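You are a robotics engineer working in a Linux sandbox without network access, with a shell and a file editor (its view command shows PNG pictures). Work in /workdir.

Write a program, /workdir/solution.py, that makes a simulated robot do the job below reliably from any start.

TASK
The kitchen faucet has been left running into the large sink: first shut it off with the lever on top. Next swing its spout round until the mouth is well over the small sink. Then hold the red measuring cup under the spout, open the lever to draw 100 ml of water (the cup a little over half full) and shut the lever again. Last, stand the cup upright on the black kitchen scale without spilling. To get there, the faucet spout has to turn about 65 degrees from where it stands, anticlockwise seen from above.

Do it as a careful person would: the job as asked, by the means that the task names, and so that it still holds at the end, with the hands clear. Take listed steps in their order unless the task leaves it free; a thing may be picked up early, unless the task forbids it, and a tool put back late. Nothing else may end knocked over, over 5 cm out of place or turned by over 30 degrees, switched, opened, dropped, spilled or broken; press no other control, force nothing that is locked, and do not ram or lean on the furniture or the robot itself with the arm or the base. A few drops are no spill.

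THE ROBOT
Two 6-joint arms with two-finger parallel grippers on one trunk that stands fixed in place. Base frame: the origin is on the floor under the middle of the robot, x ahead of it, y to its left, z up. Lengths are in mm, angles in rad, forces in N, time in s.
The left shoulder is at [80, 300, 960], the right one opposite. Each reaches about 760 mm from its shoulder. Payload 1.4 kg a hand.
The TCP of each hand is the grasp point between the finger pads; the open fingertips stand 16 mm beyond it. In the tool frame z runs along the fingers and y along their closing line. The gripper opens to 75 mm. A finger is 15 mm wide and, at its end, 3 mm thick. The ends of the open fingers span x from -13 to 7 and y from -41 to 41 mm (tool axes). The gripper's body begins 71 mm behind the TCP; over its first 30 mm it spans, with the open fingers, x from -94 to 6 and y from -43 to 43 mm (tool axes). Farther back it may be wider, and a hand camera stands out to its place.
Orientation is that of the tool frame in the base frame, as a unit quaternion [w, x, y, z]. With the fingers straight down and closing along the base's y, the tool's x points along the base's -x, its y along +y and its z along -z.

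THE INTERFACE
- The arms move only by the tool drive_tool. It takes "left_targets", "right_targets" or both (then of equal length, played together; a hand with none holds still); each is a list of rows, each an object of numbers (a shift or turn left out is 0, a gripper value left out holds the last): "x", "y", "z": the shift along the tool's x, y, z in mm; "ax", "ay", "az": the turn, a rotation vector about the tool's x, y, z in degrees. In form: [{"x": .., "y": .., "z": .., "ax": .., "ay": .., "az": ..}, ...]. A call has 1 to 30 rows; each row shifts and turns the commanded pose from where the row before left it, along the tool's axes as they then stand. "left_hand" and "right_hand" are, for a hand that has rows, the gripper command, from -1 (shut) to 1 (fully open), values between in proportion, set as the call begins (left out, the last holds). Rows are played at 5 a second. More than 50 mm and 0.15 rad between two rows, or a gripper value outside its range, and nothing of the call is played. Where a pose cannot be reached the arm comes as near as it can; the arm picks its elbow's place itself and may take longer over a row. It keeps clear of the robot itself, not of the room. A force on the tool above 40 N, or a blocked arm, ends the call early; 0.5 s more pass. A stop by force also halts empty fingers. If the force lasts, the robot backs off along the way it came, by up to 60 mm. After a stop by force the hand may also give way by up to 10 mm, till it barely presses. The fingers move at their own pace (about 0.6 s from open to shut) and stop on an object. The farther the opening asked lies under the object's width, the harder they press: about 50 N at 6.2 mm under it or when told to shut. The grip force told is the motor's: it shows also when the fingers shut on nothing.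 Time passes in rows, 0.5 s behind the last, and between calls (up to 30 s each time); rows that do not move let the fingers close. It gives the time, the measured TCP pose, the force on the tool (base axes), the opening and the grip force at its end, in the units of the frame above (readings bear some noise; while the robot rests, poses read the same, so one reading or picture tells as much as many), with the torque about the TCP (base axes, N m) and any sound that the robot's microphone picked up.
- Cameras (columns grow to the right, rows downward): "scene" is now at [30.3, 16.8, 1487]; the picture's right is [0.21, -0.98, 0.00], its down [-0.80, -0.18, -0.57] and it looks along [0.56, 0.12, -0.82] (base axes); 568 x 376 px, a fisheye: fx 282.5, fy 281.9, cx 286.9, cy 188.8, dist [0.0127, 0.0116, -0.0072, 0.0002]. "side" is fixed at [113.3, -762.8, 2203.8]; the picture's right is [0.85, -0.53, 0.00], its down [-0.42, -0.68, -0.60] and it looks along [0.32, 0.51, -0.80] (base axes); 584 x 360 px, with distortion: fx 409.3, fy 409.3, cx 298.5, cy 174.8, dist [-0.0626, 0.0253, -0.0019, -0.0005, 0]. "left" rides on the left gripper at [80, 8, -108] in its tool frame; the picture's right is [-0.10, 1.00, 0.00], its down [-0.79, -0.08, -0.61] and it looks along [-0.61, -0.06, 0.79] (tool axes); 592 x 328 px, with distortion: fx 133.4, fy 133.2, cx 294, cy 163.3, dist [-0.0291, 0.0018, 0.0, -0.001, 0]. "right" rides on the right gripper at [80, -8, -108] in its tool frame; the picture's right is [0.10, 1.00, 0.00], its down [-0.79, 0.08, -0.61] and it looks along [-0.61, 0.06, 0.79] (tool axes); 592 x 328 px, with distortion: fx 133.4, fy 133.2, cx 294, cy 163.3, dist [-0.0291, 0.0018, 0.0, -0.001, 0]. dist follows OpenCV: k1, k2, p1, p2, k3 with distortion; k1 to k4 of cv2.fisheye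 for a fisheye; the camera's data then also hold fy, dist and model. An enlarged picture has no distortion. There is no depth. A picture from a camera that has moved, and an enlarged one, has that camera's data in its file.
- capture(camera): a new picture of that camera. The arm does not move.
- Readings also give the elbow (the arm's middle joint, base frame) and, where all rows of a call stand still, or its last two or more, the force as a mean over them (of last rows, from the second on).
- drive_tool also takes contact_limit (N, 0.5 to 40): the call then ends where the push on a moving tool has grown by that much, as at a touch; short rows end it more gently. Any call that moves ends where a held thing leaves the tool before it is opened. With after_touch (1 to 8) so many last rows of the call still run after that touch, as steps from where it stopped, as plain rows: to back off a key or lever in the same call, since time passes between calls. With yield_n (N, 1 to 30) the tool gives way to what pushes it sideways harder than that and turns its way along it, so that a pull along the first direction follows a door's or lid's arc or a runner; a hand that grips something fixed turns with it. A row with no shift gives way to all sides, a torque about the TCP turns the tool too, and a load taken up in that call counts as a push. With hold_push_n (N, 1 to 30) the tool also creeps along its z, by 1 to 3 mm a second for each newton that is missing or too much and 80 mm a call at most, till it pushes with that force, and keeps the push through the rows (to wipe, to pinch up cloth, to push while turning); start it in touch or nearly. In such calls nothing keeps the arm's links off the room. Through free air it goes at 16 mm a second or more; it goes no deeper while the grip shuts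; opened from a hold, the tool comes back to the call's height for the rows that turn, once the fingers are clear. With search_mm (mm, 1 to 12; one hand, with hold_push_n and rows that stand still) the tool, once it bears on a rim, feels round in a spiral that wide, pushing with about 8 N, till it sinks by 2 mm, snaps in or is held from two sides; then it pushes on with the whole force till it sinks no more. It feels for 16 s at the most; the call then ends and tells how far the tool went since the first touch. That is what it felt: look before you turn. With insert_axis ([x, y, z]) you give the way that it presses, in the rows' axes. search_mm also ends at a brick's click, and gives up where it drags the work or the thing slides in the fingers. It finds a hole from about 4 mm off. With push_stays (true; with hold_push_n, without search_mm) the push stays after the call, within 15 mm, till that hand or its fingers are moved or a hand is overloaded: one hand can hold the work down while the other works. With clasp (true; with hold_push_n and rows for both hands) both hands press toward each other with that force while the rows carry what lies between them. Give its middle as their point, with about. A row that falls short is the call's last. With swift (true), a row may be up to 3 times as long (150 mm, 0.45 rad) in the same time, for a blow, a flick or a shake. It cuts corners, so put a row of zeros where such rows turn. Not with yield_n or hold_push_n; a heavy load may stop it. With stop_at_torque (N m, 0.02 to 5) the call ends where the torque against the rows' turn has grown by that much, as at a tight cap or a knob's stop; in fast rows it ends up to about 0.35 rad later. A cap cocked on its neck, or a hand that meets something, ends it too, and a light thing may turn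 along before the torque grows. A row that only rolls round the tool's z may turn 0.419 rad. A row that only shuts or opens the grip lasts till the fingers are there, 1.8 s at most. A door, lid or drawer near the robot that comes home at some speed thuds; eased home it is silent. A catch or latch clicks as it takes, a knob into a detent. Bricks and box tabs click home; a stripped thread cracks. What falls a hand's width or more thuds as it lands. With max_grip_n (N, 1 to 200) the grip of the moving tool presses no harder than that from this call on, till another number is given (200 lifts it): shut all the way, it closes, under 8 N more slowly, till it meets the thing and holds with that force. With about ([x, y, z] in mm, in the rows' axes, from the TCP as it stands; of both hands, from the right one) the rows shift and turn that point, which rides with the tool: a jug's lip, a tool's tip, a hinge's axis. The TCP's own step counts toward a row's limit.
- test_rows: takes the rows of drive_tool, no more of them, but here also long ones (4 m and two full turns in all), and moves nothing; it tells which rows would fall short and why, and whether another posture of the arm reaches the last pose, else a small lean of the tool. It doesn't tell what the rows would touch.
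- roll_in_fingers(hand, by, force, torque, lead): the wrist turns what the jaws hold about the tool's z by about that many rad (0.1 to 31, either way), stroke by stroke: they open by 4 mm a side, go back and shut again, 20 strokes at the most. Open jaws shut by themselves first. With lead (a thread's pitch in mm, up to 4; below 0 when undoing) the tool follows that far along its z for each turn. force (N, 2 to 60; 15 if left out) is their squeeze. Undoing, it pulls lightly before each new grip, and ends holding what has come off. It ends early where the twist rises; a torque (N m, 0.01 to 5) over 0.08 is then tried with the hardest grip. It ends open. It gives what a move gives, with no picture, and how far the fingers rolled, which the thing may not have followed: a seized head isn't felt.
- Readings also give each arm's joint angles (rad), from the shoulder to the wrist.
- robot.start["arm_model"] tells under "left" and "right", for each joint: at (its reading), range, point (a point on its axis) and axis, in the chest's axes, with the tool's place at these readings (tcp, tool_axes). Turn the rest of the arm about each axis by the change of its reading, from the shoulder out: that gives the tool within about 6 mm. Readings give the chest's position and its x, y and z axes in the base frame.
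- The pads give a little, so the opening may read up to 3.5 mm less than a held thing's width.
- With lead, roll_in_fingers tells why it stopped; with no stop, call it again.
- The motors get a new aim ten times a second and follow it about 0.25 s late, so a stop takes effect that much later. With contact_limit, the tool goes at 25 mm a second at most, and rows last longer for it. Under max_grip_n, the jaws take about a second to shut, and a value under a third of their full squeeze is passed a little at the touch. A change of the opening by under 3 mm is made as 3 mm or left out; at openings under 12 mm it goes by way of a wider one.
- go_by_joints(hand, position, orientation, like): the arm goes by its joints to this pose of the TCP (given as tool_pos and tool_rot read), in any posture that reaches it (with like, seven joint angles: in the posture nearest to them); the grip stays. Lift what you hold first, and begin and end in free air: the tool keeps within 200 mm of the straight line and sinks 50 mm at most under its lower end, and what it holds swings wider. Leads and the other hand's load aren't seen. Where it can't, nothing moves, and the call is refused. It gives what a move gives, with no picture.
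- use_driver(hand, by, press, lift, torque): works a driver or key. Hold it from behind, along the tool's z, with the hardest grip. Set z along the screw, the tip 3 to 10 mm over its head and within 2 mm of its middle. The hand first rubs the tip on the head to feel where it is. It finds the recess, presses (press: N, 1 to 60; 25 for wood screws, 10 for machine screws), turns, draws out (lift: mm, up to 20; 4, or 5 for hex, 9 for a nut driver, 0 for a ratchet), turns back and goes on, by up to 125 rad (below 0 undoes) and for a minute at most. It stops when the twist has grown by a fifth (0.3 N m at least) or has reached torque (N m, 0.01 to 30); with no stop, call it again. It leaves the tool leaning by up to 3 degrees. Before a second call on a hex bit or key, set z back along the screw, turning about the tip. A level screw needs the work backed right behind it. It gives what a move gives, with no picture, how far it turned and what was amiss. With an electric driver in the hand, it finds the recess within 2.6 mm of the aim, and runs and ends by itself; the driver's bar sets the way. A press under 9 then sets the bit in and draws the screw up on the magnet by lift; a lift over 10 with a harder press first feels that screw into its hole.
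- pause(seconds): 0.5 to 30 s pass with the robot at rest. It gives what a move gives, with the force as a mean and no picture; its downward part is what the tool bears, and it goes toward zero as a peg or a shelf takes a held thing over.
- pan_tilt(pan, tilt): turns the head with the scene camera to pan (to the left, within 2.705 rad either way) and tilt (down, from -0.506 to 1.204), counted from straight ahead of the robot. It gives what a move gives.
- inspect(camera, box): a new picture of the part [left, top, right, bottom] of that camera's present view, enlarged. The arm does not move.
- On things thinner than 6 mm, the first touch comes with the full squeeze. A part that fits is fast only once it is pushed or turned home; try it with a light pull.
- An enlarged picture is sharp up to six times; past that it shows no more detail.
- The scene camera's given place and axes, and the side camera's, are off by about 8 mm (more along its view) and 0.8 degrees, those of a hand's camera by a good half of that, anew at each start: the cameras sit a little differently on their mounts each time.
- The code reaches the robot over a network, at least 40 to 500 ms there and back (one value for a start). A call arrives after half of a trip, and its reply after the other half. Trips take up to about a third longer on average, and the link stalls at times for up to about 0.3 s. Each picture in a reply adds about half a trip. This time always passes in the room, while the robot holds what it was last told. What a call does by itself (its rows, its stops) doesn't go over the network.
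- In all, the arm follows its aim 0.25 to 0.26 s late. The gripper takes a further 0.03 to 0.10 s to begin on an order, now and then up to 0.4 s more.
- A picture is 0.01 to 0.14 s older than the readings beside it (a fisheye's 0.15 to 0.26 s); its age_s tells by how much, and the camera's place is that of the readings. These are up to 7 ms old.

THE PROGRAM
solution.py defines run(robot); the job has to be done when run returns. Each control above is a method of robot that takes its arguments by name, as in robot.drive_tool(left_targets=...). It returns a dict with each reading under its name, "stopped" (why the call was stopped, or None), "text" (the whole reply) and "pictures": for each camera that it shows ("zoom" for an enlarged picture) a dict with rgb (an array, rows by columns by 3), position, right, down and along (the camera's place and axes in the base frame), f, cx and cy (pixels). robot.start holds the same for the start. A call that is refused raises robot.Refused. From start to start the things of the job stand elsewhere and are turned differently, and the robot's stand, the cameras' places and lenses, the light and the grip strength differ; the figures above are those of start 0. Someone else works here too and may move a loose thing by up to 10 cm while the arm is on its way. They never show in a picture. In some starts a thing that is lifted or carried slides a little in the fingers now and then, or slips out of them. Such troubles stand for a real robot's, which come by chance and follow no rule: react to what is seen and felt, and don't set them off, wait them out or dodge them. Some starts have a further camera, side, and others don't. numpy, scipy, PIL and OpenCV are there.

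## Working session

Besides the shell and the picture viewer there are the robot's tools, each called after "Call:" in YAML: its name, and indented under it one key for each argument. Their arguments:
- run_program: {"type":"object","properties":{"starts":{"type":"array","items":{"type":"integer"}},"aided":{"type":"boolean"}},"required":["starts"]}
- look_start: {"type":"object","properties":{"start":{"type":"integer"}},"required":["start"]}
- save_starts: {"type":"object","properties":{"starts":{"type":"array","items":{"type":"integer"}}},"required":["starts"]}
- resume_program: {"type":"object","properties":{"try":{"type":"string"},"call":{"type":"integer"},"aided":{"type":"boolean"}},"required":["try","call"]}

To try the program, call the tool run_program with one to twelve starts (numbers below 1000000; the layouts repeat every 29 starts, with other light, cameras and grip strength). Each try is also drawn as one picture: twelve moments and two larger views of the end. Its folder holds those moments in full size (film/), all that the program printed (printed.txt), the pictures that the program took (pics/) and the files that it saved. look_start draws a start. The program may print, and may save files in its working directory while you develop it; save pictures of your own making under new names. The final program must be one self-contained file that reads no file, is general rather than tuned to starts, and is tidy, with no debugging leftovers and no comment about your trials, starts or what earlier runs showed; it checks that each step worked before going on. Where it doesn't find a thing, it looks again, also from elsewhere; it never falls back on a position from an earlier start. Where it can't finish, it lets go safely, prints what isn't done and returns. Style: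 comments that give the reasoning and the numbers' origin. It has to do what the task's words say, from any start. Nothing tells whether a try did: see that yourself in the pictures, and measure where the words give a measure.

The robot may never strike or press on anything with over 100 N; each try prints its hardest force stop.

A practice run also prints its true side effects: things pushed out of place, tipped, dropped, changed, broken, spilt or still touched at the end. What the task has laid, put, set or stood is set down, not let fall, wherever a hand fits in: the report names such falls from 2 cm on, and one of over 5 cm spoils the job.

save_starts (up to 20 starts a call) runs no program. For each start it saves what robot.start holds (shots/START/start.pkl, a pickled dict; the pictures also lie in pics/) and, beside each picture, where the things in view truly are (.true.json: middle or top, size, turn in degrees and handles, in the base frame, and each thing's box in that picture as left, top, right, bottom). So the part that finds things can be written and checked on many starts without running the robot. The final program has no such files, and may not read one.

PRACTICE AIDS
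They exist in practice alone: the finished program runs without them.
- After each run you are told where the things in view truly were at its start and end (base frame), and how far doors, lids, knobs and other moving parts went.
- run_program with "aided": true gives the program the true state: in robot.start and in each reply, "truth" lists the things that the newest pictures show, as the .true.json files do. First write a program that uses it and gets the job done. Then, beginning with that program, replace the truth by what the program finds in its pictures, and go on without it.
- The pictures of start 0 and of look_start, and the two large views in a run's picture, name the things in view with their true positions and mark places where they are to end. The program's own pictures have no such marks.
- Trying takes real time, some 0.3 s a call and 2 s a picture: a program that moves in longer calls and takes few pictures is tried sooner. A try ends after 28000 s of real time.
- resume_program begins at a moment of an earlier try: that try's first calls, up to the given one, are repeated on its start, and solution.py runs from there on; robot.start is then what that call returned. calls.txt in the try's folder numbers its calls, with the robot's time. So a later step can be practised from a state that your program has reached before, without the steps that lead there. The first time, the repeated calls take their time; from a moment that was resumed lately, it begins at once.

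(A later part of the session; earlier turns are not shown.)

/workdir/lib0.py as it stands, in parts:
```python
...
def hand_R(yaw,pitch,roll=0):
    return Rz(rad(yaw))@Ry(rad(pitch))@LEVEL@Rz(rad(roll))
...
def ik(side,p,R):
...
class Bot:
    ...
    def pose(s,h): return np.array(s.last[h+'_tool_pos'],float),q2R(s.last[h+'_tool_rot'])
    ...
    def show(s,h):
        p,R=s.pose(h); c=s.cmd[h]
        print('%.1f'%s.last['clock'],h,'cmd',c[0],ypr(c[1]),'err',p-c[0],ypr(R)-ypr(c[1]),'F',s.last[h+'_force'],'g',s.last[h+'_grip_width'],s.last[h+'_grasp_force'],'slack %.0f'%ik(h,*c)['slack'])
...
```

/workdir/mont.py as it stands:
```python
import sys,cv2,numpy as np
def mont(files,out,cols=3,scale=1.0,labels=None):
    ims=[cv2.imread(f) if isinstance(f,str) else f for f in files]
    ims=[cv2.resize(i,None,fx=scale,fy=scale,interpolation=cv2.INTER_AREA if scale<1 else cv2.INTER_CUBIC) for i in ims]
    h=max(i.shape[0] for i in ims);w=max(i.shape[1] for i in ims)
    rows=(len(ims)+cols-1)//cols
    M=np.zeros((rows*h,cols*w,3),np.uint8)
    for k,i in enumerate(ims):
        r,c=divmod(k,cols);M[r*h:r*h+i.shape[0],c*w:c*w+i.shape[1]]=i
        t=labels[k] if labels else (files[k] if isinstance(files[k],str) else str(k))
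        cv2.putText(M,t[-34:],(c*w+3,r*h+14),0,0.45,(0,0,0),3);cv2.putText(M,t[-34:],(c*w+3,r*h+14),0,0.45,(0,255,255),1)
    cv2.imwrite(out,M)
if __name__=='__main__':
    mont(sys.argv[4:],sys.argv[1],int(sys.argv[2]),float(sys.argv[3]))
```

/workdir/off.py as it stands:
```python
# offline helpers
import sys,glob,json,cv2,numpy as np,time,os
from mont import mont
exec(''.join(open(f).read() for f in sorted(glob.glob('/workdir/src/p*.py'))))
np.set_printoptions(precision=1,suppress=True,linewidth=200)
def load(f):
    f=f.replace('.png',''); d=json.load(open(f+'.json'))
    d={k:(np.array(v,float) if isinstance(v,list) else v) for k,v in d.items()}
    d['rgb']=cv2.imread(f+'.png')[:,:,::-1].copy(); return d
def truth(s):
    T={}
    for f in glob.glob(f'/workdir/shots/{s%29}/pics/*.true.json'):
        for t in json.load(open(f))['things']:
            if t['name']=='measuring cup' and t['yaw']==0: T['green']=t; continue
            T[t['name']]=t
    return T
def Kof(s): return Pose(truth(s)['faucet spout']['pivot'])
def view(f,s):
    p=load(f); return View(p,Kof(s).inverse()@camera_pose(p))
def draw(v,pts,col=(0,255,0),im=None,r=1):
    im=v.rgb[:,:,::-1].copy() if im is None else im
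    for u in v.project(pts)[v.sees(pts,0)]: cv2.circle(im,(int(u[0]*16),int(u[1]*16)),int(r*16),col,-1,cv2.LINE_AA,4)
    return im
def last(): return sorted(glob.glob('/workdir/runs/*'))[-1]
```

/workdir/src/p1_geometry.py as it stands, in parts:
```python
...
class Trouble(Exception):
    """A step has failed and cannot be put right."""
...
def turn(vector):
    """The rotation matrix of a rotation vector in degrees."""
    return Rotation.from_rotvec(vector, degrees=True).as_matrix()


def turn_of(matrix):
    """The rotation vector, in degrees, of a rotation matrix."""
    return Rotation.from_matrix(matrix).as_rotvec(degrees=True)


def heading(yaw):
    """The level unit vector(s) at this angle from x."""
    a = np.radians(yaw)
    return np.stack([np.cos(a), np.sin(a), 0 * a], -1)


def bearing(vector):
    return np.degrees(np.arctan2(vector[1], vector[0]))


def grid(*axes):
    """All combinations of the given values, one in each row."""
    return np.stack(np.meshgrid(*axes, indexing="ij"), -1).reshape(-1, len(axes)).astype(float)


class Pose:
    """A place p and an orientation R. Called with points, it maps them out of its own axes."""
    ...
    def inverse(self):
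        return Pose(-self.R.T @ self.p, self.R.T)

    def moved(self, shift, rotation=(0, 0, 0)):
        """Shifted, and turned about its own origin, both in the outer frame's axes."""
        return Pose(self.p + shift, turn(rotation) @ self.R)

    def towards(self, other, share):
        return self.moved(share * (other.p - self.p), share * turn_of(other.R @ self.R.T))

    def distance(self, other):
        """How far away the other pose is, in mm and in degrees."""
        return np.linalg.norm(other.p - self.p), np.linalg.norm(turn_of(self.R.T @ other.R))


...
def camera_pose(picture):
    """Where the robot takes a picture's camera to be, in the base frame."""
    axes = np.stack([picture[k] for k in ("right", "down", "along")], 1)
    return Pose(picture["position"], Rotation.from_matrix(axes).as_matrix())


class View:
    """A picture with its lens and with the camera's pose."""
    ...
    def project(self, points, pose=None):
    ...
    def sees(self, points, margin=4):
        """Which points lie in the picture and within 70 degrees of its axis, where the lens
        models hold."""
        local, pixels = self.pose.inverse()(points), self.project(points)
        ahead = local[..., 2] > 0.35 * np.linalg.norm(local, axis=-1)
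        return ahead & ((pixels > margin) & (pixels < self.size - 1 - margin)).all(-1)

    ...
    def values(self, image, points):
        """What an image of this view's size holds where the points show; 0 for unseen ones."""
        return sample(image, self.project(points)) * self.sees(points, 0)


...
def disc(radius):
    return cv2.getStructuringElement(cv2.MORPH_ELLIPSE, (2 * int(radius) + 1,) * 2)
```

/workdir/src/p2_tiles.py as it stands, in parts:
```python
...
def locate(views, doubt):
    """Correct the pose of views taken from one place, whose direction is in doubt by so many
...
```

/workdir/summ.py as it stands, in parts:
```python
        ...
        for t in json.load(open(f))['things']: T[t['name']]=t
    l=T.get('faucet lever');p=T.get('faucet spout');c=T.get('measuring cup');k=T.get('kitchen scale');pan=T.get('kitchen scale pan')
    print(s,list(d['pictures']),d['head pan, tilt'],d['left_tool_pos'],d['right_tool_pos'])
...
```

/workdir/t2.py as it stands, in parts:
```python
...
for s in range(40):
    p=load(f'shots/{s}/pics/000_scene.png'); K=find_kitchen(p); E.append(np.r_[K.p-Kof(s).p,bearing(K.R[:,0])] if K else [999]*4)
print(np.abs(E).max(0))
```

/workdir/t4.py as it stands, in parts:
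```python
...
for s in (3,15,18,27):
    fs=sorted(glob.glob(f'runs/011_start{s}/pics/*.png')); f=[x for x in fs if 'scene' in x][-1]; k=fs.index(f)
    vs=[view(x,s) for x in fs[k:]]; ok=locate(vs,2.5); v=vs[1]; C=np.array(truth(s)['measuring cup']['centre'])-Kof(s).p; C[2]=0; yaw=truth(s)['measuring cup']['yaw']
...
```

View /workdir/v/a.png

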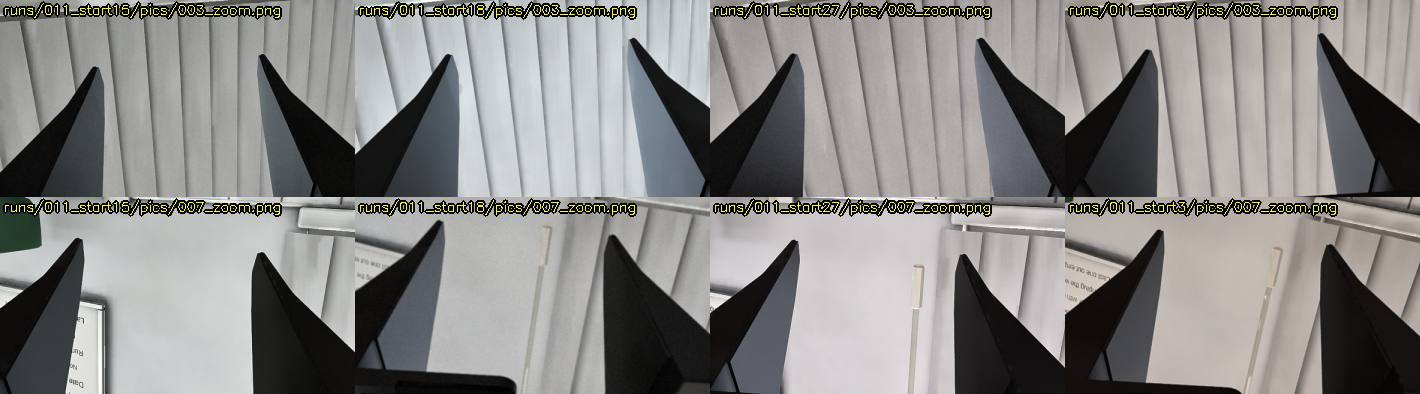

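```bash
cd /workdir && cat > src/p3_finders.py <<'EOF'
# ------------------------------------------------------------------------- finding things

RING = heading(np.r_[0:360:10])
COUNTER = np.r_[-455:WALL_X:4], np.r_[-1150:100:4]    # x and y of a plan of the counter

# The cup is a cone's stump (outline measured in pictures); its own frame starts at its foot.
CUP_HEIGHT, CUP_FOOT, CUP_RIM = 78.5, 25, 32.5
CUP = np.concatenate([RING * CUP_FOOT, RING * CUP_RIM + CUP_HEIGHT * Z])
STANDING = (200, 200, 0, 0, 0, 0)    # how far a standing cup may be off a guess, in each way


def red_blobs(view):
    """The pixels of each patch of the cup's red, largest first."""
    r, g, b = np.moveaxis(view.rgb.astype(np.float32), -1, 0)
    # The floor's wood is reddish too, but has much more green than blue.
    red = (r > 1.7 * np.maximum(g, b) + 8) & (g - b < 0.17 * (r - b))
    red = cv2.morphologyEx(red.astype(np.uint8), cv2.MORPH_OPEN, disc(1))
    _, labels, stats, _ = cv2.connectedComponentsWithStats(red)
    order = 1 + np.argsort(-stats[1:, cv2.CC_STAT_AREA])[:6]
    return [np.argwhere(labels == k)[:, ::-1] for k in order if stats[k, cv2.CC_STAT_AREA] > 30]


def fit_cup(view, pixels, guess, doubt):
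    """The cup's pose whose outline fits the pixels, and the usual misfit in mm. Outlines are
    compared by how far they reach in each direction. Doubt: mm along, degrees about x, y, z."""
    ways = heading(np.r_[0:360:5])[:, :2].T
    extent = (cv2.convexHull(pixels.astype(np.int32))[:, 0] @ ways).max(0) + 0.5

    def posed(c):
        c = c * doubt
        return guess.moved(c[:3], c[3:])

    def misses(c):
        cup = posed(c)
        over = ((view.project(cup(CUP)) @ ways).max(0) - extent) / view.scale(cup.p)
        # Where less is seen than expected, a finger may be in the way: that counts little.
        return np.r_[np.where(over > 0, np.sqrt(np.log1p(over ** 2)), over), c]

    fit = least_squares(misses, np.zeros(6), loss="soft_l1", diff_step=None)
    return posed(fit.x), np.mean(np.abs(fit.fun[:-6]))


def find_cup(view):
    """The pose of the cup if it shows standing on the counter, else None."""
    places = grid(COUNTER[0][::3], COUNTER[1][::3], [CUP_HEIGHT / 2])
    places = places[view.sees(places)]
    for pixels in red_blobs(view) if len(places) else []:
        # The first guess is the place that shows nearest to the patch and at about its size.
        radius = np.sqrt(len(pixels) / np.pi)
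        off = np.linalg.norm(view.project(places) - pixels.mean(0), axis=1)
        guess = places[np.argmin(off + np.abs(view.scale(places) * 40 - radius))] * [1, 1, 0]
        cup, misfit = fit_cup(view, pixels, Pose(guess), STANDING)
        find_cup.last = misfit
        if misfit < 0.7 + 0.5 / view.scale(cup.p):
            return cup
    return None


def darkness(view):
    """An image that is 1 on black things and 0 on the white counter, sink and wall."""
    white = np.percentile(view.grey, 80)
    return np.clip((0.62 - view.grey / white) / 0.2, 0, 1)


# The scale is a black slab. In its own frame x runs from the display to the pan's far end.
SCALE_SIZE = np.array([220, 170, 18])
PAN = np.array([18, 0, 18])


def find_scale(view):
    """The pose of the scale if it shows, else None."""
    dark = darkness(view) - 0.5
    # A spot lies under the scale if it is dark both at the counter's and at the pan's height.
    plan = np.min([view.values(dark, grid(*COUNTER, [z])) for z in (2, 16)], 0)
    plan = plan.reshape(len(COUNTER[0]), -1).astype(np.float32)
    around = np.r_[-172:173:4]
    best = 0.6, None
    for yaw in range(0, 360, 5):
        x, y, _ = np.moveaxis(grid(around, around, [0]) @ turn(yaw * Z), -1, 0)
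        outside = np.maximum(np.abs(x) - SCALE_SIZE[0] / 2, np.abs(y) - SCALE_SIZE[1] / 2)
        inner, outer = (outside > -30) & (outside <= 0), (outside > 0) & (outside < 20)
        display = (np.abs(x + 82) < 12) & (np.abs(y) < 28)
        pattern = inner / inner.sum() - outer / outer.sum() - 0.1 * display / display.sum()
        scores = cv2.filter2D(plan, -1, pattern.reshape(len(around), -1),
                              borderType=cv2.BORDER_CONSTANT)
        i, j = np.unravel_index(scores.argmax(), scores.shape)
        if scores[i, j] > best[0]:
            best = scores[i, j], Pose([COUNTER[0][i], COUNTER[1][j], 0], turn(yaw * Z))
    find_scale.last = best[0]
    return best[1]


# The spout's angle is 0 when it points away from the wall and grows towards the small sink.
def spout_point(angle, radius, height):
    return -radius * heading(angle) + height * Z


NOZZLE_RADIUS, NOZZLE_HEIGHT = 230, 108


def find_spout(view):
    """The spout's angle, told by its black nozzle and the black button above it, or None."""
    dark, angles = darkness(view), np.r_[-45:80:0.5]
    nozzle = spout_point(0, NOZZLE_RADIUS, NOZZLE_HEIGHT) + RING * 10
    beside = spout_point(0, NOZZLE_RADIUS, NOZZLE_HEIGHT - 12) + RING[9:28] * 24
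    button = grid(np.r_[-220:-189:6], [-4, 0, 4], [171])
    parts = [np.array([view.values(dark, part @ turn(a * Z).T).mean() for a in angles])
             for part in (nozzle, beside, button)]
    scores = parts[0] - parts[1] + 0.5 * parts[2]
    find_spout.last = (scores.max(), [round(float(p[scores.argmax()]),2) for p in parts], scores[np.abs(angles-angles[scores.argmax()])>8].max())
    return angles[scores.argmax()] if scores.max() > 0.6 else None


FINGERTIPS = np.array([[4, -39.25, 16], [4, 39.25, 16]])    # their points, open, in tool axes


def find_fingertips(view):
    """The pixels of the two open fingers' points against a light ground, or None. The view's pose
    is in tool axes; the fingers enter the picture from below."""
    black = cv2.morphologyEx((darkness(view) > 0.9).astype(np.uint8), cv2.MORPH_OPEN, disc(1))
    labels = cv2.connectedComponents(black)[1]
    tips = []
    for tip in FINGERTIPS:
        pixel, scale = view.project(tip), view.scale(tip)
        blob = np.argwhere(black)[:, ::-1]
        near = blob[np.linalg.norm(blob - pixel - [0, 15 * scale], axis=1) < 15 * scale]
        if len(near) == 0:
            return None
        blob = np.argwhere(labels == np.bincount(labels[near[:, 1], near[:, 0]]).argmax())[:, ::-1]
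        blob = blob[np.abs(blob[:, 0] - pixel[0]) < 20 * scale]
        tips.append(blob[blob[:, 1] <= blob[:, 1].min() + 1].mean(0) - [0, 1])
    return np.array(tips)


EOF
cat > t5.py <<'EOF'
from off import *
print('cup/scale/spout in start scene pictures')
for s in range(0,40,2):
    v=view(f'shots/{s}/pics/000_scene.png',s); locate([v],2.5); T=truth(s); P=Kof(s).p; t=time.time()
    c=find_cup(v); k=find_scale(v); a=find_spout(v)
    print(s,c and (c.p+P-T['measuring cup']['centre'])[:2],'%.2f'%find_cup.last,'|',k and ((k.p+P-T['kitchen scale']['centre'])[:2],round(bearing(k.R[:,0]))),'%.2f'%find_scale.last,'|',a,'%.2f %s %.2f'%find_spout.last,'%.1fs'%(time.time()-t))
for s in (3,15,18,27):
    fs=sorted(glob.glob(f'runs/011_start{s}/pics/*.png')); f=[x for x in fs if 'scene' in x][0]; k=fs.index(f); T=truth(s); P=Kof(s).p
    vs=[view(x,s) for x in fs[k:]]; ok=locate(vs,2.5); c=find_cup(vs[-2]); k=find_scale(vs[2]); a=find_spout(vs[-1])
    print(s,c and (c.p+P-T['measuring cup']['centre'])[:2],'%.2f'%find_cup.last,'|',k and ((k.p+P-T['kitchen scale']['centre'])[:2],round(bearing(k.R[:,0]))),'%.2f'%find_scale.last,'|',a,'%.2f %s %.2f'%find_spout.last)
vs=[view('runs/008_start0/pics/'+x,0) for x in('102_scene','103_zoom')]; print(locate(vs,2.5),find_spout(vs[1]),find_spout.last)
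for a,b in((105,106),(111,112),(115,116),(120,121)):
    vs=[view('runs/008_start0/pics/'+x,0) for x in('%d_right'%a,'%d_zoom'%b)]; ok=locate(vs,7); T=truth(0); P=Kof(0).p; c=find_cup(vs[0]); k=find_scale(vs[0])
    print(ok,locate.last,vs[0].pose.p,c and (c.p+P-T['measuring cup']['centre'])[:2],'%.2f'%find_cup.last,'|',k and ((k.p+P-T['kitchen scale']['centre'])[:2],round(bearing(k.R[:,0]))),'%.2f'%find_scale.last)
EOF
python3 t5.py
```

```text
cup/scale/spout in start scene pictures
0 [-0.2  1. ] 0.61 | None 0.60 | -21.5 1.16 [0.8, 0.07, 0.86] 0.25 0.3s
2 [ 0.7 -1.3] 0.71 | None 0.60 | -22.0 1.08 [0.73, 0.07, 0.84] 0.29 0.3s
4 [ 0. -0.] 0.51 | (array([3., 0.]), 0) 0.80 | -21.5 1.10 [0.76, 0.1, 0.9] 0.31 0.3s
6 [0.6 1.4] 0.80 | (array([-2.,  0.]), 0) 0.84 | -22.0 1.11 [0.76, 0.07, 0.85] 0.37 0.3s
8 [-0.6 -0.7] 0.79 | (array([ 1., -4.]), 0) 0.81 | -21.5 1.07 [0.72, 0.09, 0.89] 0.17 0.3s
10 [ 0.9 -2.2] 0.91 | (array([-2.,  2.]), 0) 0.79 | -22.0 1.09 [0.77, 0.08, 0.81] 0.42 0.3s
12 [-0.8 -0.6] 0.73 | (array([-1.,  0.]), 0) 0.78 | -21.5 1.08 [0.74, 0.09, 0.87] 0.24 0.3s
14 [-0.3 -1.8] 0.84 | (array([0., 0.]), 0) 0.83 | -22.0 1.12 [0.77, 0.07, 0.84] 0.28 0.3s
16 [ 2.1 -2.5] 0.85 | (array([-2.,  0.]), 0) 0.75 | -22.0 0.99 [0.67, 0.07, 0.78] 0.28 0.3s
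18 [0.2 1. ] 0.52 | (array([2., 2.]), 0) 0.69 | -21.5 1.12 [0.74, 0.08, 0.9] 0.22 0.3s
20 [1.  2.5] 0.98 | (array([0., 0.]), 0) 0.69 | -22.0 1.06 [0.72, 0.05, 0.79] 0.23 0.3s
22 [0.5 0.1] 0.45 | (array([-2., -2.]), 0) 0.83 | -22.0 1.12 [0.78, 0.1, 0.88] 0.78 0.3s
24 [ 29.1 -39.3] 2.14 | None 0.60 | -23.0 1.12 [0.73, 0.0, 0.78] 0.10 0.4s
26 [ 1.2 -2.3] 1.55 | (array([-2.,  1.]), 0) 0.78 | -21.5 1.06 [0.74, 0.11, 0.87] 0.32 0.4s
28 [-0.4  1.4] 0.94 | (array([-2.,  1.]), 0) 0.78 | -22.0 1.09 [0.74, 0.06, 0.83] 0.16 0.4s
30 [1.7 1.5] 0.98 | (array([-2.,  1.]), 0) 0.84 | -22.0 1.04 [0.7, 0.07, 0.82] 0.17 0.4s
32 [ 0.5 -0.8] 0.64 | (array([1., 0.]), 0) 0.80 | -21.5 1.12 [0.76, 0.07, 0.87] 0.24 0.4s
34 [-0.2 -1. ] 0.75 | (array([-1.,  0.]), 0) 0.80 | -21.5 1.14 [0.79, 0.08, 0.84] 0.30 0.4s
36 [ 0.  -0.9] 0.87 | (array([-2.,  0.]), 0) 0.78 | -21.5 1.11 [0.78, 0.1, 0.87] 0.31 0.3s
38 [-0.1 -0.5] 0.85 | None 0.60 | -22.0 1.22 [0.8, 0.06, 0.95] 0.34 0.3s
3 None 19.78 | None 0.60 | None 0.00 [0.0, 0.0, 0.0] 0.00
15 [24.1 41.6] 0.70 | None 0.60 | None 0.39 [0.32, 0.1, 0.34] 0.16
18 [ -0.6 108.5] 0.36 | None 0.60 | None 0.21 [0.12, 0.0, 0.18] 0.19
27 None 19.82 | None 0.60 | None 0.00 [0.0, 0.0, 0.0] 0.00
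True 44.0 (np.float32(1.4827305), [1.0, 0.0, 0.97], np.float32(0.669579))
True (np.int64(629), np.float64(0.9374068554396423), array([-5.9,  5.2, -1.5,  0.9,  0.4, -0.8])) [-503.8 -495.   115.3] [1.8 1. ] 0.61 | None 0.60
True (np.int64(417), np.float64(0.8651452282157677), array([-6.1,  6.4, -1.5,  0.9,  0.4, -0.6])) [-458.4 -491.    51.5] [3.2 1.1] 0.51 | None 0.60
True (np.int64(365), np.float64(0.8352402745995423), array([-6.3,  6.2, -1.4,  0.9,  0.5, -0.6])) [-425.  -484.5   41. ] [2.5 1.3] 0.48 | None 0.60
True (np.int64(334), np.float64(0.8329177057356608), array([-5.7,  5.8, -1.4,  0.9,  0.5, -0.6])) [-389.3 -477.9   36. ] [3.5 1. ] 0.32 | None 0.60
```

```bash
cd /workdir && cat > src/p4_arms.py <<'EOF'
# ---------------------------------------------------------------------------- arms and head

LEVEL = np.array([[0, 0, 1.0], [0, 1, 0], [-1, 0, 0]])    # fingers along x, the camera below them


def hand(position, yaw, pitch):
    """A hand pose whose fingers close level and point along yaw, pitch degrees downward."""
    return Pose(position, turn(yaw * Z) @ turn(pitch * Y) @ LEVEL)


# The arm as robot.start["arm_model"] gives it. The six angles used here are the shoulder's swing,
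# the upper arm's rise, the elbow's bend from straight, and the wrist's pitch, yaw and roll.
UPPER_ARM, FOREARM, WRIST = 264, 252.2, 73.8
WRIST_TO_TCP = np.array([43.4, 0, 166.6])
LIMITS = np.array([[-120, -26, 6, -72, -86, -115], [120, 175, 159, 100, 86, 115]])
# Friction holds each joint back by about this much from its command (readings in free moves).
FRICTION = np.array([0.22, 0.5, 0.45, 0.4, 0.18, 0.3])
DROOP = np.array([0, 0, 0, 0, 0, 0.])


class Bump(Trouble):
    """A move was stopped by a force."""


class Link:
    """The robot with its newest readings, and the kitchen frame's pose in its base frame."""

    def __init__(self, robot):
        self.robot, self.state, self.kitchen = robot, dict(robot.start), Pose()

    def call(self, control, **arguments):
        reply = getattr(self.robot, control)(**arguments)
        self.state.update(reply)
        return reply

    def capture(self, camera):
        return self.call("capture", camera=camera)["pictures"][camera]

    def enlarge(self, camera, view, pixel, half):
        """A view of the part of the camera's present view round a pixel, kept inside it."""
        half = np.minimum(np.ceil(half), view.size // 2 - 1)
        middle = np.clip(np.rint(pixel), half, view.size - half)
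        box = [int(k) for k in (*(middle - half), *(middle + half))]
        picture = self.call("inspect", camera=camera, box=box)["pictures"]["zoom"]
        return View(picture, view.pose)


class Head:
    def __init__(self, link):
        self.link, self.aim = link, None
        self.error = Pose()    # the camera's true pose in the axes of its reported one

    def face(self, pan, tilt):
        if self.aim is None or np.abs(self.aim - [pan, tilt]).max() > 0.25:
            self.aim = np.array([pan, np.clip(tilt, 0.3, 1.1)])
            self.link.call("pan_tilt", pan=float(self.aim[0]), tilt=float(self.aim[1]))
            self.link.call("pause", seconds=0.5)    # its pictures are up to 0.26 s old

    def look(self, point, radius):
        """A located, enlarged view of what lies within radius of a point."""
        way = self.link.kitchen(point) - [20, 0, 1490]    # from about where the camera sits
        self.face(np.arctan2(way[1], way[0]), np.arctan2(-way[2], np.hypot(*way[:2])))
        picture = self.link.capture("scene")
        reported = self.link.kitchen.inverse() @ camera_pose(picture)
        wide = View(picture, reported @ self.error)
        close = self.link.enlarge("scene", wide, wide.project(point),
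                                  np.full(2, radius * wide.scale(point)))
        if locate([wide, close], 2.5):
            self.error = reported.inverse() @ wide.pose
        return close


class Arm:
    """One arm. Goals are true poses of the hand in the kitchen frame: the arm learns from its
    camera how far its readings are off, and leads each joint by its friction."""

    def __init__(self, link, side):
        self.link, self.side = link, side
        self.base = np.array([60, 300 if side == "left" else -300, 960])
        self.command = self.reading()
        self.mount = self.command.inverse() @ camera_pose(link.state["pictures"][side])
        self.true_mount = self.mount
        self.shift, self.twist = np.zeros(3), np.eye(3)

    def reading(self):
        w, x, y, z = self.link.state[self.side + "_tool_rot"]
        return Pose(self.link.state[self.side + "_tool_pos"],
                    Rotation.from_quat([x, y, z, w]).as_matrix())

    def opening(self):
        return self.link.state[self.side + "_grip_width"]

    def pose(self, reading=None):
        """Where the hand truly is."""
        read = reading or self.reading()
        return self.link.kitchen.inverse() @ Pose(read.p + self.shift, read.R @ self.twist)

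    def as_read(self, pose):
        """What the readings say when the hand truly is at this pose."""
        true = self.link.kitchen @ pose
        return Pose(true.p - self.shift, true.R @ self.twist.T)

    def joints(self, pose):
        """The angles for a pose in the base frame; out of reach, the elbow's comes out as 0."""
        wrist = pose(-WRIST_TO_TCP) - self.base
        swing = bearing(wrist)
        pitch, yaw, roll = Rotation.from_matrix(turn(-swing * Z) @ pose.R @ LEVEL.T).as_euler(
            "YZX", degrees=True)
        out, up = [np.hypot(*wrist[:2]) - 20, wrist[2]] - WRIST * heading(-pitch)[:2]
        bend = np.degrees(np.arccos(np.clip(
            (out ** 2 + up ** 2 - UPPER_ARM ** 2 - FOREARM ** 2) / (2 * UPPER_ARM * FOREARM), -1, 1)))
        rise = bearing([out, up]) + bearing(UPPER_ARM * X + FOREARM * heading(bend))
        return np.array([swing, rise, bend, pitch + rise - bend, yaw, roll])

    def forward(self, angles):
        swing, rise, bend, nod, yaw, roll = angles
        pitch = nod - rise + bend
        out, up, _ = (20 * X + UPPER_ARM * heading(rise) + FOREARM * heading(rise - bend)
                      + WRIST * heading(-pitch))
        R = turn(swing * Z) @ turn(pitch * Y) @ turn(yaw * Z) @ turn(roll * X) @ LEVEL
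        return Pose(self.base + out * heading(swing) + up * Z + R @ WRIST_TO_TCP, R)

    def room(self, *poses):
        """How many degrees the tightest joint has to spare at these poses."""
        angles = np.array([self.joints(self.as_read(pose)) for pose in poses])
        return np.minimum(angles - LIMITS[0], LIMITS[1] - angles).min()

    def play(self, commands, grip=None, **options):
        """Send commanded poses in the base frame, five a second."""
        poses = [self.command]
        for command in commands:
            mm, degrees = poses[-1].distance(command)
            count = int(max(mm / 49, degrees / 8.4)) + 1    # a row's limits: 50 mm, 0.15 rad
            poses += [poses[-1].towards(command, (k + 1) / count) for k in range(count)]
        if grip is not None:
            options[self.side + "_hand"] = grip
        for first in range(0, len(poses) - 1, 30):
            part = poses[first:first + 31]
            steps = [a.inverse() @ b for a, b in zip(part, part[1:])]
            rows = [dict(zip(("x", "y", "z", "ax", "ay", "az"), map(float, (*s.p, *turn_of(s.R)))))
                    for s in steps]
            reply = self.link.call("drive_tool", **{self.side + "_targets": rows}, **options)
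            self.command = part[-1]
            if reply["stopped"] or any("out of reach" in key for key in reply):
                self.command = self.reading()
                if reply["stopped"]:
                    raise Bump(f"the {self.side} arm was stopped: {reply['stopped']}")
                return

    def follow(self, path, grip=None):
        """Go along joint angles, each joint's command leading in the way that it moves."""
        before = self.joints(self.reading())
        lead = self.joints(self.command) - before
        commands = []
        for angles in path:
            step = angles - before
            wanted = DROOP + np.sign(step) * FRICTION
            # A joint that creeps on the same way keeps a larger lead: it has shown that it needs it.
            wanted = np.where((np.abs(step) < 0.8) & ((lead - wanted) * step > 0), lead, wanted)
            lead = lead + np.minimum(np.abs(step) / 0.1, 1) * (wanted - lead)
            commands.append(self.forward(np.clip(angles + lead, *LIMITS)))
            before = angles
        self.play(commands, grip)

    def move(self, *goals, pace=40, by_joints=False, grip=None):
        """Go through the goals, easing in and out, at up to pace mm a row; a degree counts 5 mm.
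        The way is straight, or with by_joints straight in the joint angles."""
        poses = [self.reading()] + [self.as_read(goal) for goal in goals]
        lengths = [np.max(np.multiply(a.distance(b), [1, 5])) + 1e-6 for a, b in zip(poses, poses[1:])]
        marks = np.r_[0, np.cumsum(lengths)]
        speeds = np.ones(int(marks[-1] / pace) + 2)
        speeds[[0, -1]] = 0.4
        path = []
        for mark in np.cumsum(speeds) / speeds.sum() * marks[-1]:
            k = min(np.searchsorted(marks, mark), len(goals)) - 1
            a, b, share = poses[k], poses[k + 1], (mark - marks[k]) / lengths[k]
            path.append((1 - share) * self.joints(a) + share * self.joints(b) if by_joints
                        else self.joints(a.towards(b, share)))
        self.follow(path, grip)

    def settle(self, goal, within=1.5):
        """Nudge the hand till its readings put it at the goal."""
        for _ in range(3):
            if self.pose().distance(goal)[0] < within:
                return
            self.follow([self.joints(self.as_read(goal))])

    def grip(self, value, **options):
        self.play([self.command] * 4, value, **options)

    def view(self):
        """The hand camera's view, with its pose in tool axes."""
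        return View(self.link.capture(self.side), self.true_mount)

    def sight(self, point=None, radius=0):
        """Learn where the hand truly is. Gives the located views, the whole one and one enlarged
        (round a point, else the upper middle, where the tiles are), or raises Trouble."""
        for _ in range(2):
            picture = self.link.capture(self.side)
            read = camera_pose(picture) @ self.mount.inverse()
            wide = View(picture, self.pose(read) @ self.true_mount)
            pixel, half = wide.size * [0.5, 0.25], wide.size / 4
            if point is not None:
                pixel, half = wide.project(point), radius * wide.scale(point) * np.array([1.8, 1])
            views = [wide, self.link.enlarge(self.side, wide, pixel, half)]
            if locate(views, 7):
                true = self.link.kitchen @ wide.pose @ self.true_mount.inverse()
                self.shift, self.twist = true.p - read.p, read.R.T @ true.R
                return views
        raise Trouble(f"the {self.side} camera finds no tiles to tell where the hand is")

    def place(self, goal, within=2.5, pace=25):
        """Move to a goal and correct by sight till the hand is there. Gives the last views."""
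        self.move(goal, pace=pace)
        for _ in range(3):
            self.settle(goal, 0.6 * within)
            views = self.sight()
            if self.pose().distance(goal)[0] < within:
                break
        return views

    def calibrate(self):
        """Correct the camera's place on the hand, which is given some 5 mm off, by where the open
        fingertips show. Tells whether they were found."""
        wide = self.view()
        close = self.link.enlarge(self.side, wide, wide.project(FINGERTIPS.mean(0)), [72, 40])
        tips = find_fingertips(close)
        if tips is None:
            return False

        def misses(shift):
            off = (close.project(FINGERTIPS, self.mount.moved(shift)) - tips).ravel()
            return np.r_[off / close.scale(FINGERTIPS[0]) / 0.3, shift / 4]

        fit = least_squares(misses, np.zeros(3))
        self.calib = fit.x, fit.cost
        if fit.cost > 15:
            return False
        self.true_mount = self.mount.moved(fit.x)
        return True


EOF
cat > t6.py <<'EOF'
from off import *
import pickle,lib0
class Rb: start=pickle.load(open('shots/0/start.pkl','rb'))
L=Link(Rb); A=Arm(L,'right'); B=Arm(L,'left')
print(A.mount.p,B.mount.p,A.joints(A.reading()),np.degrees(L.state['right_joint angles']))
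rng=np.random.default_rng(0)
for i in range(3):
    p=Pose([500,-200,1000]+rng.normal(0,60,3),lib0.hand_R(*rng.normal(0,20,3))); q=A.joints(p); print(q,np.degrees(lib0.ik('right',p.p,p.R)['q']),A.forward(q).distance(p))
# reach tables
for s in range(29):
    T=truth(s); L.kitchen=Kof(s); P=Kof(s).p; C=np.array(T['measuring cup']['centre'])-P; C[2]=0; S=np.array(T['kitchen scale']['centre'])-P; G=np.array(T['green']['centre'])-P if 'green' in T else None
    d=bearing(C+P-A.base); ok=[y for y in range(-90,100,10) if A.room(hand(C+56*Z,y,26),hand(C+62*Z-65*heading(y),y,26),hand(C+130*Z-110*heading(y),y,26),hand(C+156*Z,y,26))>3]
    d2=bearing(S+P-A.base); ok2=[y for y in range(-90,100,10) if A.room(hand(S+[18,0,74],y,26),hand(S+[18,0,90]-70*heading(y),y,26),hand(S+[18,0,156],y,26))>3]
    print(s,P[:2],'cup',C[:2],'dir %.0f'%d,(ok[0],ok[-1],len(ok)) if ok else None,'scale',S[:2],'%.0f'%d2,(ok2[0],ok2[-1],len(ok2)),'green',None if G is None else G[:2])
EOF
python3 t6.py
```

```text
[  78.2   -8.  -109.9] [  81.     8.4 -107.4] [ -0.4  82.2 104.8  67.2  -0.3  -0.3] [ -0.3   7.9   0.  118.4  53.5  90.4  -0.2]
[ 16.2  84.3 132.2 -58.9 -13.9   4.6] [ 16.2   5.7 146.  -72.8 -13.9   4.6] (np.float64(1.9065862296939058e-13), np.float64(1.7451606431408846e-14))
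[ 32.4  43.   97.1 -76.5 -55.6 -18. ] [ 32.4  47.  110.9 -90.5 -55.6 -18. ] (np.float64(1.1368683772161603e-13), np.float64(2.0308081552264142e-14))
[  44.9   45.5  154.7 -130.   -57.8  -24.1] [  44.9   44.5  168.4 -143.9  -57.8  -24.1] (np.float64(1.1718571004216928e-13), np.float64(9.160024780231631e-15))
0 [845. 250.] cup [-263. -443.] dir 12 (-40, 60, 11) scale [-245. -706.] -16 (-60, 30, 10) green None
1 [795. 250.] cup [-303. -459.] dir 12 (-40, 60, 11) scale [-245. -679.] -15 (-70, 40, 12) green None
2 [845. 250.] cup [-328. -484.] dir 8 (-50, 60, 12) scale [-287. -630.] -9 (-70, 50, 13) green None
3 [795. 250.] cup [-293. -471.] dir 10 (-40, 60, 11) scale [-168. -630.] -8 (-50, 30, 9) green None
4 [795. 250.] cup [-388. -458.] dir 15 (-30, 60, 10) scale [-334. -630.] -11 (-70, 50, 13) green None
5 [795. 250.] cup [-274. -474.] dir 9 (-40, 60, 11) scale [-158. -630.] -8 (-50, 30, 9) green None
6 [795. 250.] cup [-116. -456.] dir 9 (-20, 40, 7) scale [-169. -630.] -8 (-50, 30, 9) green None
7 [795. 200.] cup [-220. -489.] dir 1 (-50, 50, 11) scale [-245. -690.] -21 (-70, 30, 11) green None
8 [795. 250.] cup [-166. -434.] dir 12 (-30, 60, 10) scale [-208. -630.] -9 (-60, 40, 11) green None
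9 [845. 250.] cup [-356. -496.] dir 7 (-50, 60, 12) scale [-245. -753.] -21 (-60, 20, 9) green None
10 [795. 250.] cup [-323. -534.] dir 2 (-50, 50, 11) scale [-245. -688.] -16 (-70, 40, 12) green None
11 [795. 250.] cup [-371. -517.] dir 5 (-40, 50, 10) scale [-245. -665.] -13 (-70, 40, 12) green None
12 [795. 250.] cup [-305. -478.] dir 10 (-40, 60, 11) scale [-286. -630.] -10 (-70, 50, 13) green None
13 [845. 250.] cup [-217. -438.] dir 11 (-40, 60, 11) scale [-171. -630.] -7 (-30, 20, 6) green None
14 [795. 250.] cup [-277. -458.] dir 11 (-40, 60, 11) scale [-315. -630.] -11 (-70, 50, 13) green None
15 [795. 350.] cup [-407. -536.] dir 19 (-30, 60, 10) scale [-245. -714.] -7 (-70, 50, 13) green None
16 [795. 250.] cup [-322. -506.] dir 6 (-50, 60, 12) scale [-165. -630.] -8 (-50, 30, 9) green None
17 [795. 250.] cup [-208. -597.] dir -5 (-60, 50, 12) scale [-245. -777.] -25 (-70, 30, 11) green None
18 [795. 200.] cup [-191. -550.] dir -5 (-60, 50, 12) scale [-245. -760.] -28 (-70, 20, 10) green None
19 [795. 250.] cup [-165. -449.] dir 10 (-40, 60, 11) scale [-152. -630.] -8 (-40, 30, 8) green None
20 [845. 250.] cup [-119. -484.] dir 6 None scale [-183. -630.] -8 (-40, 20, 7) green None
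21 [795. 200.] cup [-177. -454.] dir 5 (-50, 60, 12) scale [-173. -630.] -13 (-50, 30, 9) green None
22 [795. 300.] cup [-419. -527.] dir 13 (-30, 50, 9) scale [-245. -688.] -10 (-70, 50, 13) green None
23 [795. 250.] cup [-240. -465.] dir 10 (-40, 60, 11) scale [-245. -672.] -14 (-70, 40, 12) green None
24 [745.   0.] cup [-351. -547.] dir -36 (-90, 10, 11) scale [-180. -630.] -33 (-60, 0, 7) green [  20. -500.]
25 [795. 250.] cup [-347. -496.] dir 8 (-40, 60, 11) scale [-245. -677.] -15 (-70, 40, 12) green None
26 [795. 250.] cup [-344. -549.] dir 0 (-50, 50, 11) scale [-245. -691.] -16 (-70, 40, 12) green None
27 [745. 250.] cup [-143. -442.] dir 11 (-40, 60, 11) scale [-172. -630.] -9 (-60, 50, 12) green None
28 [795. 250.] cup [-391. -555.] dir -1 (-40, 40, 9) scale [-245. -751.] -22 (-70, 30, 11) green None
```

```bash
cd /workdir && cat > t6.py <<'EOF'
from off import *
import pickle
M={'left':[],'right':[]}
for s in range(40):
    class Rb: start=pickle.load(open(f'shots/{s}/start.pkl','rb'))
    L=Link(Rb)
    for h in M: A=Arm(L,h); M[h].append(np.r_[A.mount.p,turn_of(A.mount.R)])
np.set_printoptions(precision=2)
for h in M: print(h,np.mean(M[h],0),np.std(M[h],0)); print(np.array(M[h][:4]))
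print(Rb.start['left_tool_pos'],Rb.start['left_tool_rot'],Rb.start['left_joint angles'],Rb.start['pictures']['left']['position'])
print([k for k in Rb.start]); print(Rb.start['text'][:1500])
EOF
python3 t6.py; cat e8.py; head -c 1500 runs/012_start4/printed.txt
```

```text
left [  79.73    7.89 -107.61  -28.43  -31.34   91.79] [0.74 0.84 0.43 0.07 0.07 0.07]
[[  80.97    8.4  -107.42  -28.45  -31.31   91.77]
 [  80.45    8.52 -107.59  -28.36  -31.34   91.75]
 [  78.67    8.32 -107.7   -28.53  -31.37   91.84]
 [  79.83    8.86 -107.8   -28.35  -31.26   91.89]]
right [  79.88   -7.86 -109.22  -30.58  -27.69   81.1 ] [0.93 0.97 0.3  0.09 0.07 0.06]
[[  78.25   -8.02 -109.87  -30.51  -27.66   81.06]
 [  78.75   -8.33 -109.45  -30.55  -27.71   81.  ]
 [  80.96   -8.16 -109.38  -30.6   -27.68   81.09]
 [  79.85   -8.77 -108.78  -30.55  -27.78   81.15]]
[306.0, 300.3, 1033.2] [0.001, 0.003, 1.0, 0.004] [0.005, 0.084, 0.0, 1.525, 1.529, 1.58, -0.002] [ 226.7  307.6 1140.8]
['stopped', 'text', 'clock', 'left_tool_pos', 'left_tool_rot', 'left_force', 'left_torque', 'left_grip_width', 'left_grasp_force', 'left_joint angles', 'left_elbow', 'right_tool_pos', 'right_tool_rot', 'right_force', 'right_torque', 'right_grip_width', 'right_grasp_force', 'right_joint angles', 'right_elbow', 'chest position', 'chest axes', 'head pan, tilt', 'pictures', 'arm_model']
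clock: 0.0
left_tool_pos: [306.0, 300.3, 1033.2]
left_tool_rot: [0.001, 0.003, 1.0, 0.004]
left_force: [-0.2, 0.0, -0.1]
left_torque: [0.0, 0.0, 0.03]
left_grip_width: 75.0
left_grasp_force: 0.0
left_joint angles: [0.005, 0.084, 0.0, 1.525, 1.529, 1.58, -0.002]
left_elbow: [101.8, 300.0, 1223.0]
right_tool_pos: [237.2, -462.1, 1034.2]
right_tool_rot: [0.001, 0.002, 1.0, -0.003]
right_force: [-0.1, 0.0, 0.4]
right_torque: [0.02, -0.01, -0.01]
right_grip_width: 75.0
right_grasp_force: 0.0
right_joint angles: [-0.632, 0.024, 0.0, 1.585, 1.529, 1.574, -0.627]
right_elbow: [81.0, -315.8, 1224.0]
chest position: [0.0, -0.1, 960.0]
chest axes: [[1.0, 0.0, 0.0], [0.0, 1.0, 0.0], [0.0, 0.0, 1.0]]
head pan, tilt: [-0.068, 0.846]
def run(robot):
    b=Bot(robot); np.set_printoptions(precision=2)
    b.go('left',[330,460,1180],hand_R(30,35))
    for p,R in((np.array([560,300,1200.]),hand_R(0,-5)),):
        b.go('left',p,R); q=ik('left',p,R)['q']
        def st(tag,qc):
            qm=ik('left',*b.pose('left'))['q']; F=np.array(b.last['left_force']); print(tag,'lag',np.degrees(qc-qm),'pos',np.degrees(qm-q),F,b.last['left_torque'])
        st('arr',q)
        for d in (2,2.3,2.6,2,1.5,1,.5,0,-2,-2.3,-1,0):
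            qc=q+rad(d); b.move('left',*fk('left',qc),step=20); st(d,qc)
        b.note(robot.pause(seconds=2)); st('pause',qc)
arr lag [-0.02  0.6   0.59 -1.24  0.02 -0.16] pos [ 0.02 -0.6  -0.59  1.24 -0.02  0.16] [-2.2  0.4  0.6] [-0.04, 0.1, -0.06]
2 lag [0.3  0.63 0.17 0.43 0.14 0.22] pos [1.7  1.37 1.83 1.57 1.86 1.78] [-3.9  0.2 -0.6] [-0.1, -0.12, -0.03]
2.3 lag [0.27 0.7  0.22 0.16 0.19 0.44] pos [2.03 1.6  2.08 2.14 2.11 1.86] [ 0.2 -0.7  2.4] [0.0, 0.02, -0.03]
2.6 lag [0.31 0.54 0.2  0.06 0.14 0.17] pos [2.29 2.06 2.4  2.54 2.46 2.43] [-0.2 -0.6  0.8] [-0.06, -0.04, 0.01]
2 lag [-0.06 -0.02 -0.4  -0.19 -0.11 -0.35] pos [2.06 2.02 2.4  2.19 2.11 2.35] [-3.4  1.1 -1.2] [0.01, 0.05, -0.05]
1.5 lag [-0.22 -0.55 -0.67 -0.36 -0.28 -0.2 ] pos [1.72 2.05 2.17 1.86 1.78 1.7 ] [-0.2  1.3 -3.5] [0.03, -0.03, 0.01]
1 lag [-0.34 -0.33 -0.84 -0.31 -0.17 -0.38] pos [1.34 1.33 1.84 1.31 1.17 1.38] [-0.1  0.2 -2.4] [0.03, -0.03, 0.02]
0.5 lag [-0.25 -0.41 -0.83 -0.31 -0.2  -0.47] pos [0.75 0.91 1.33 0.81 0.7  0.97] [-2.6  0.5 -2.9] [0.05, -0.02, -0.02]
0 lag [-0.18 -0.53 -0.78 -0.13 -0.13 -0.48] pos [0.18 0.53 0.78 0.13 0.13 0.48] [ 1.2  0.5 -2.5] [0.04, 0.01, 0.01]
-2 lag [-0.17 -0.35 -1.01 -0.11 -0.13 -0.45] pos [-1.83 -1.65 -0.99 -1.89 -1.87 -1.55] [-3.5  1.1 -5.2] [0.03, -0.08, 0.03]
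-2.3 lag [-0.17 -0.34 -0.72 -0.29 -0.23 -0.19] pos [-2.13 -1.96 -1.58 -2.01 -2.07 -2.11] [ 0.7  1.  -4.1] [0.0, -0.07, -0.04]
-1 lag [ 0.21  0.79 -0.07  0.64  0.2   0.38] pos [-1.21 -1.79 -0.93 -1.64 -1.2  -1.38] [ 1.1 -1.3  2.8] [-0.05, 0.07, 0.01]
0 lag [0.15 0.66 0.24 0.42 0.24 0.25] pos [-0.15 -0.66 -0.24 -0.42 -0.24 -
```

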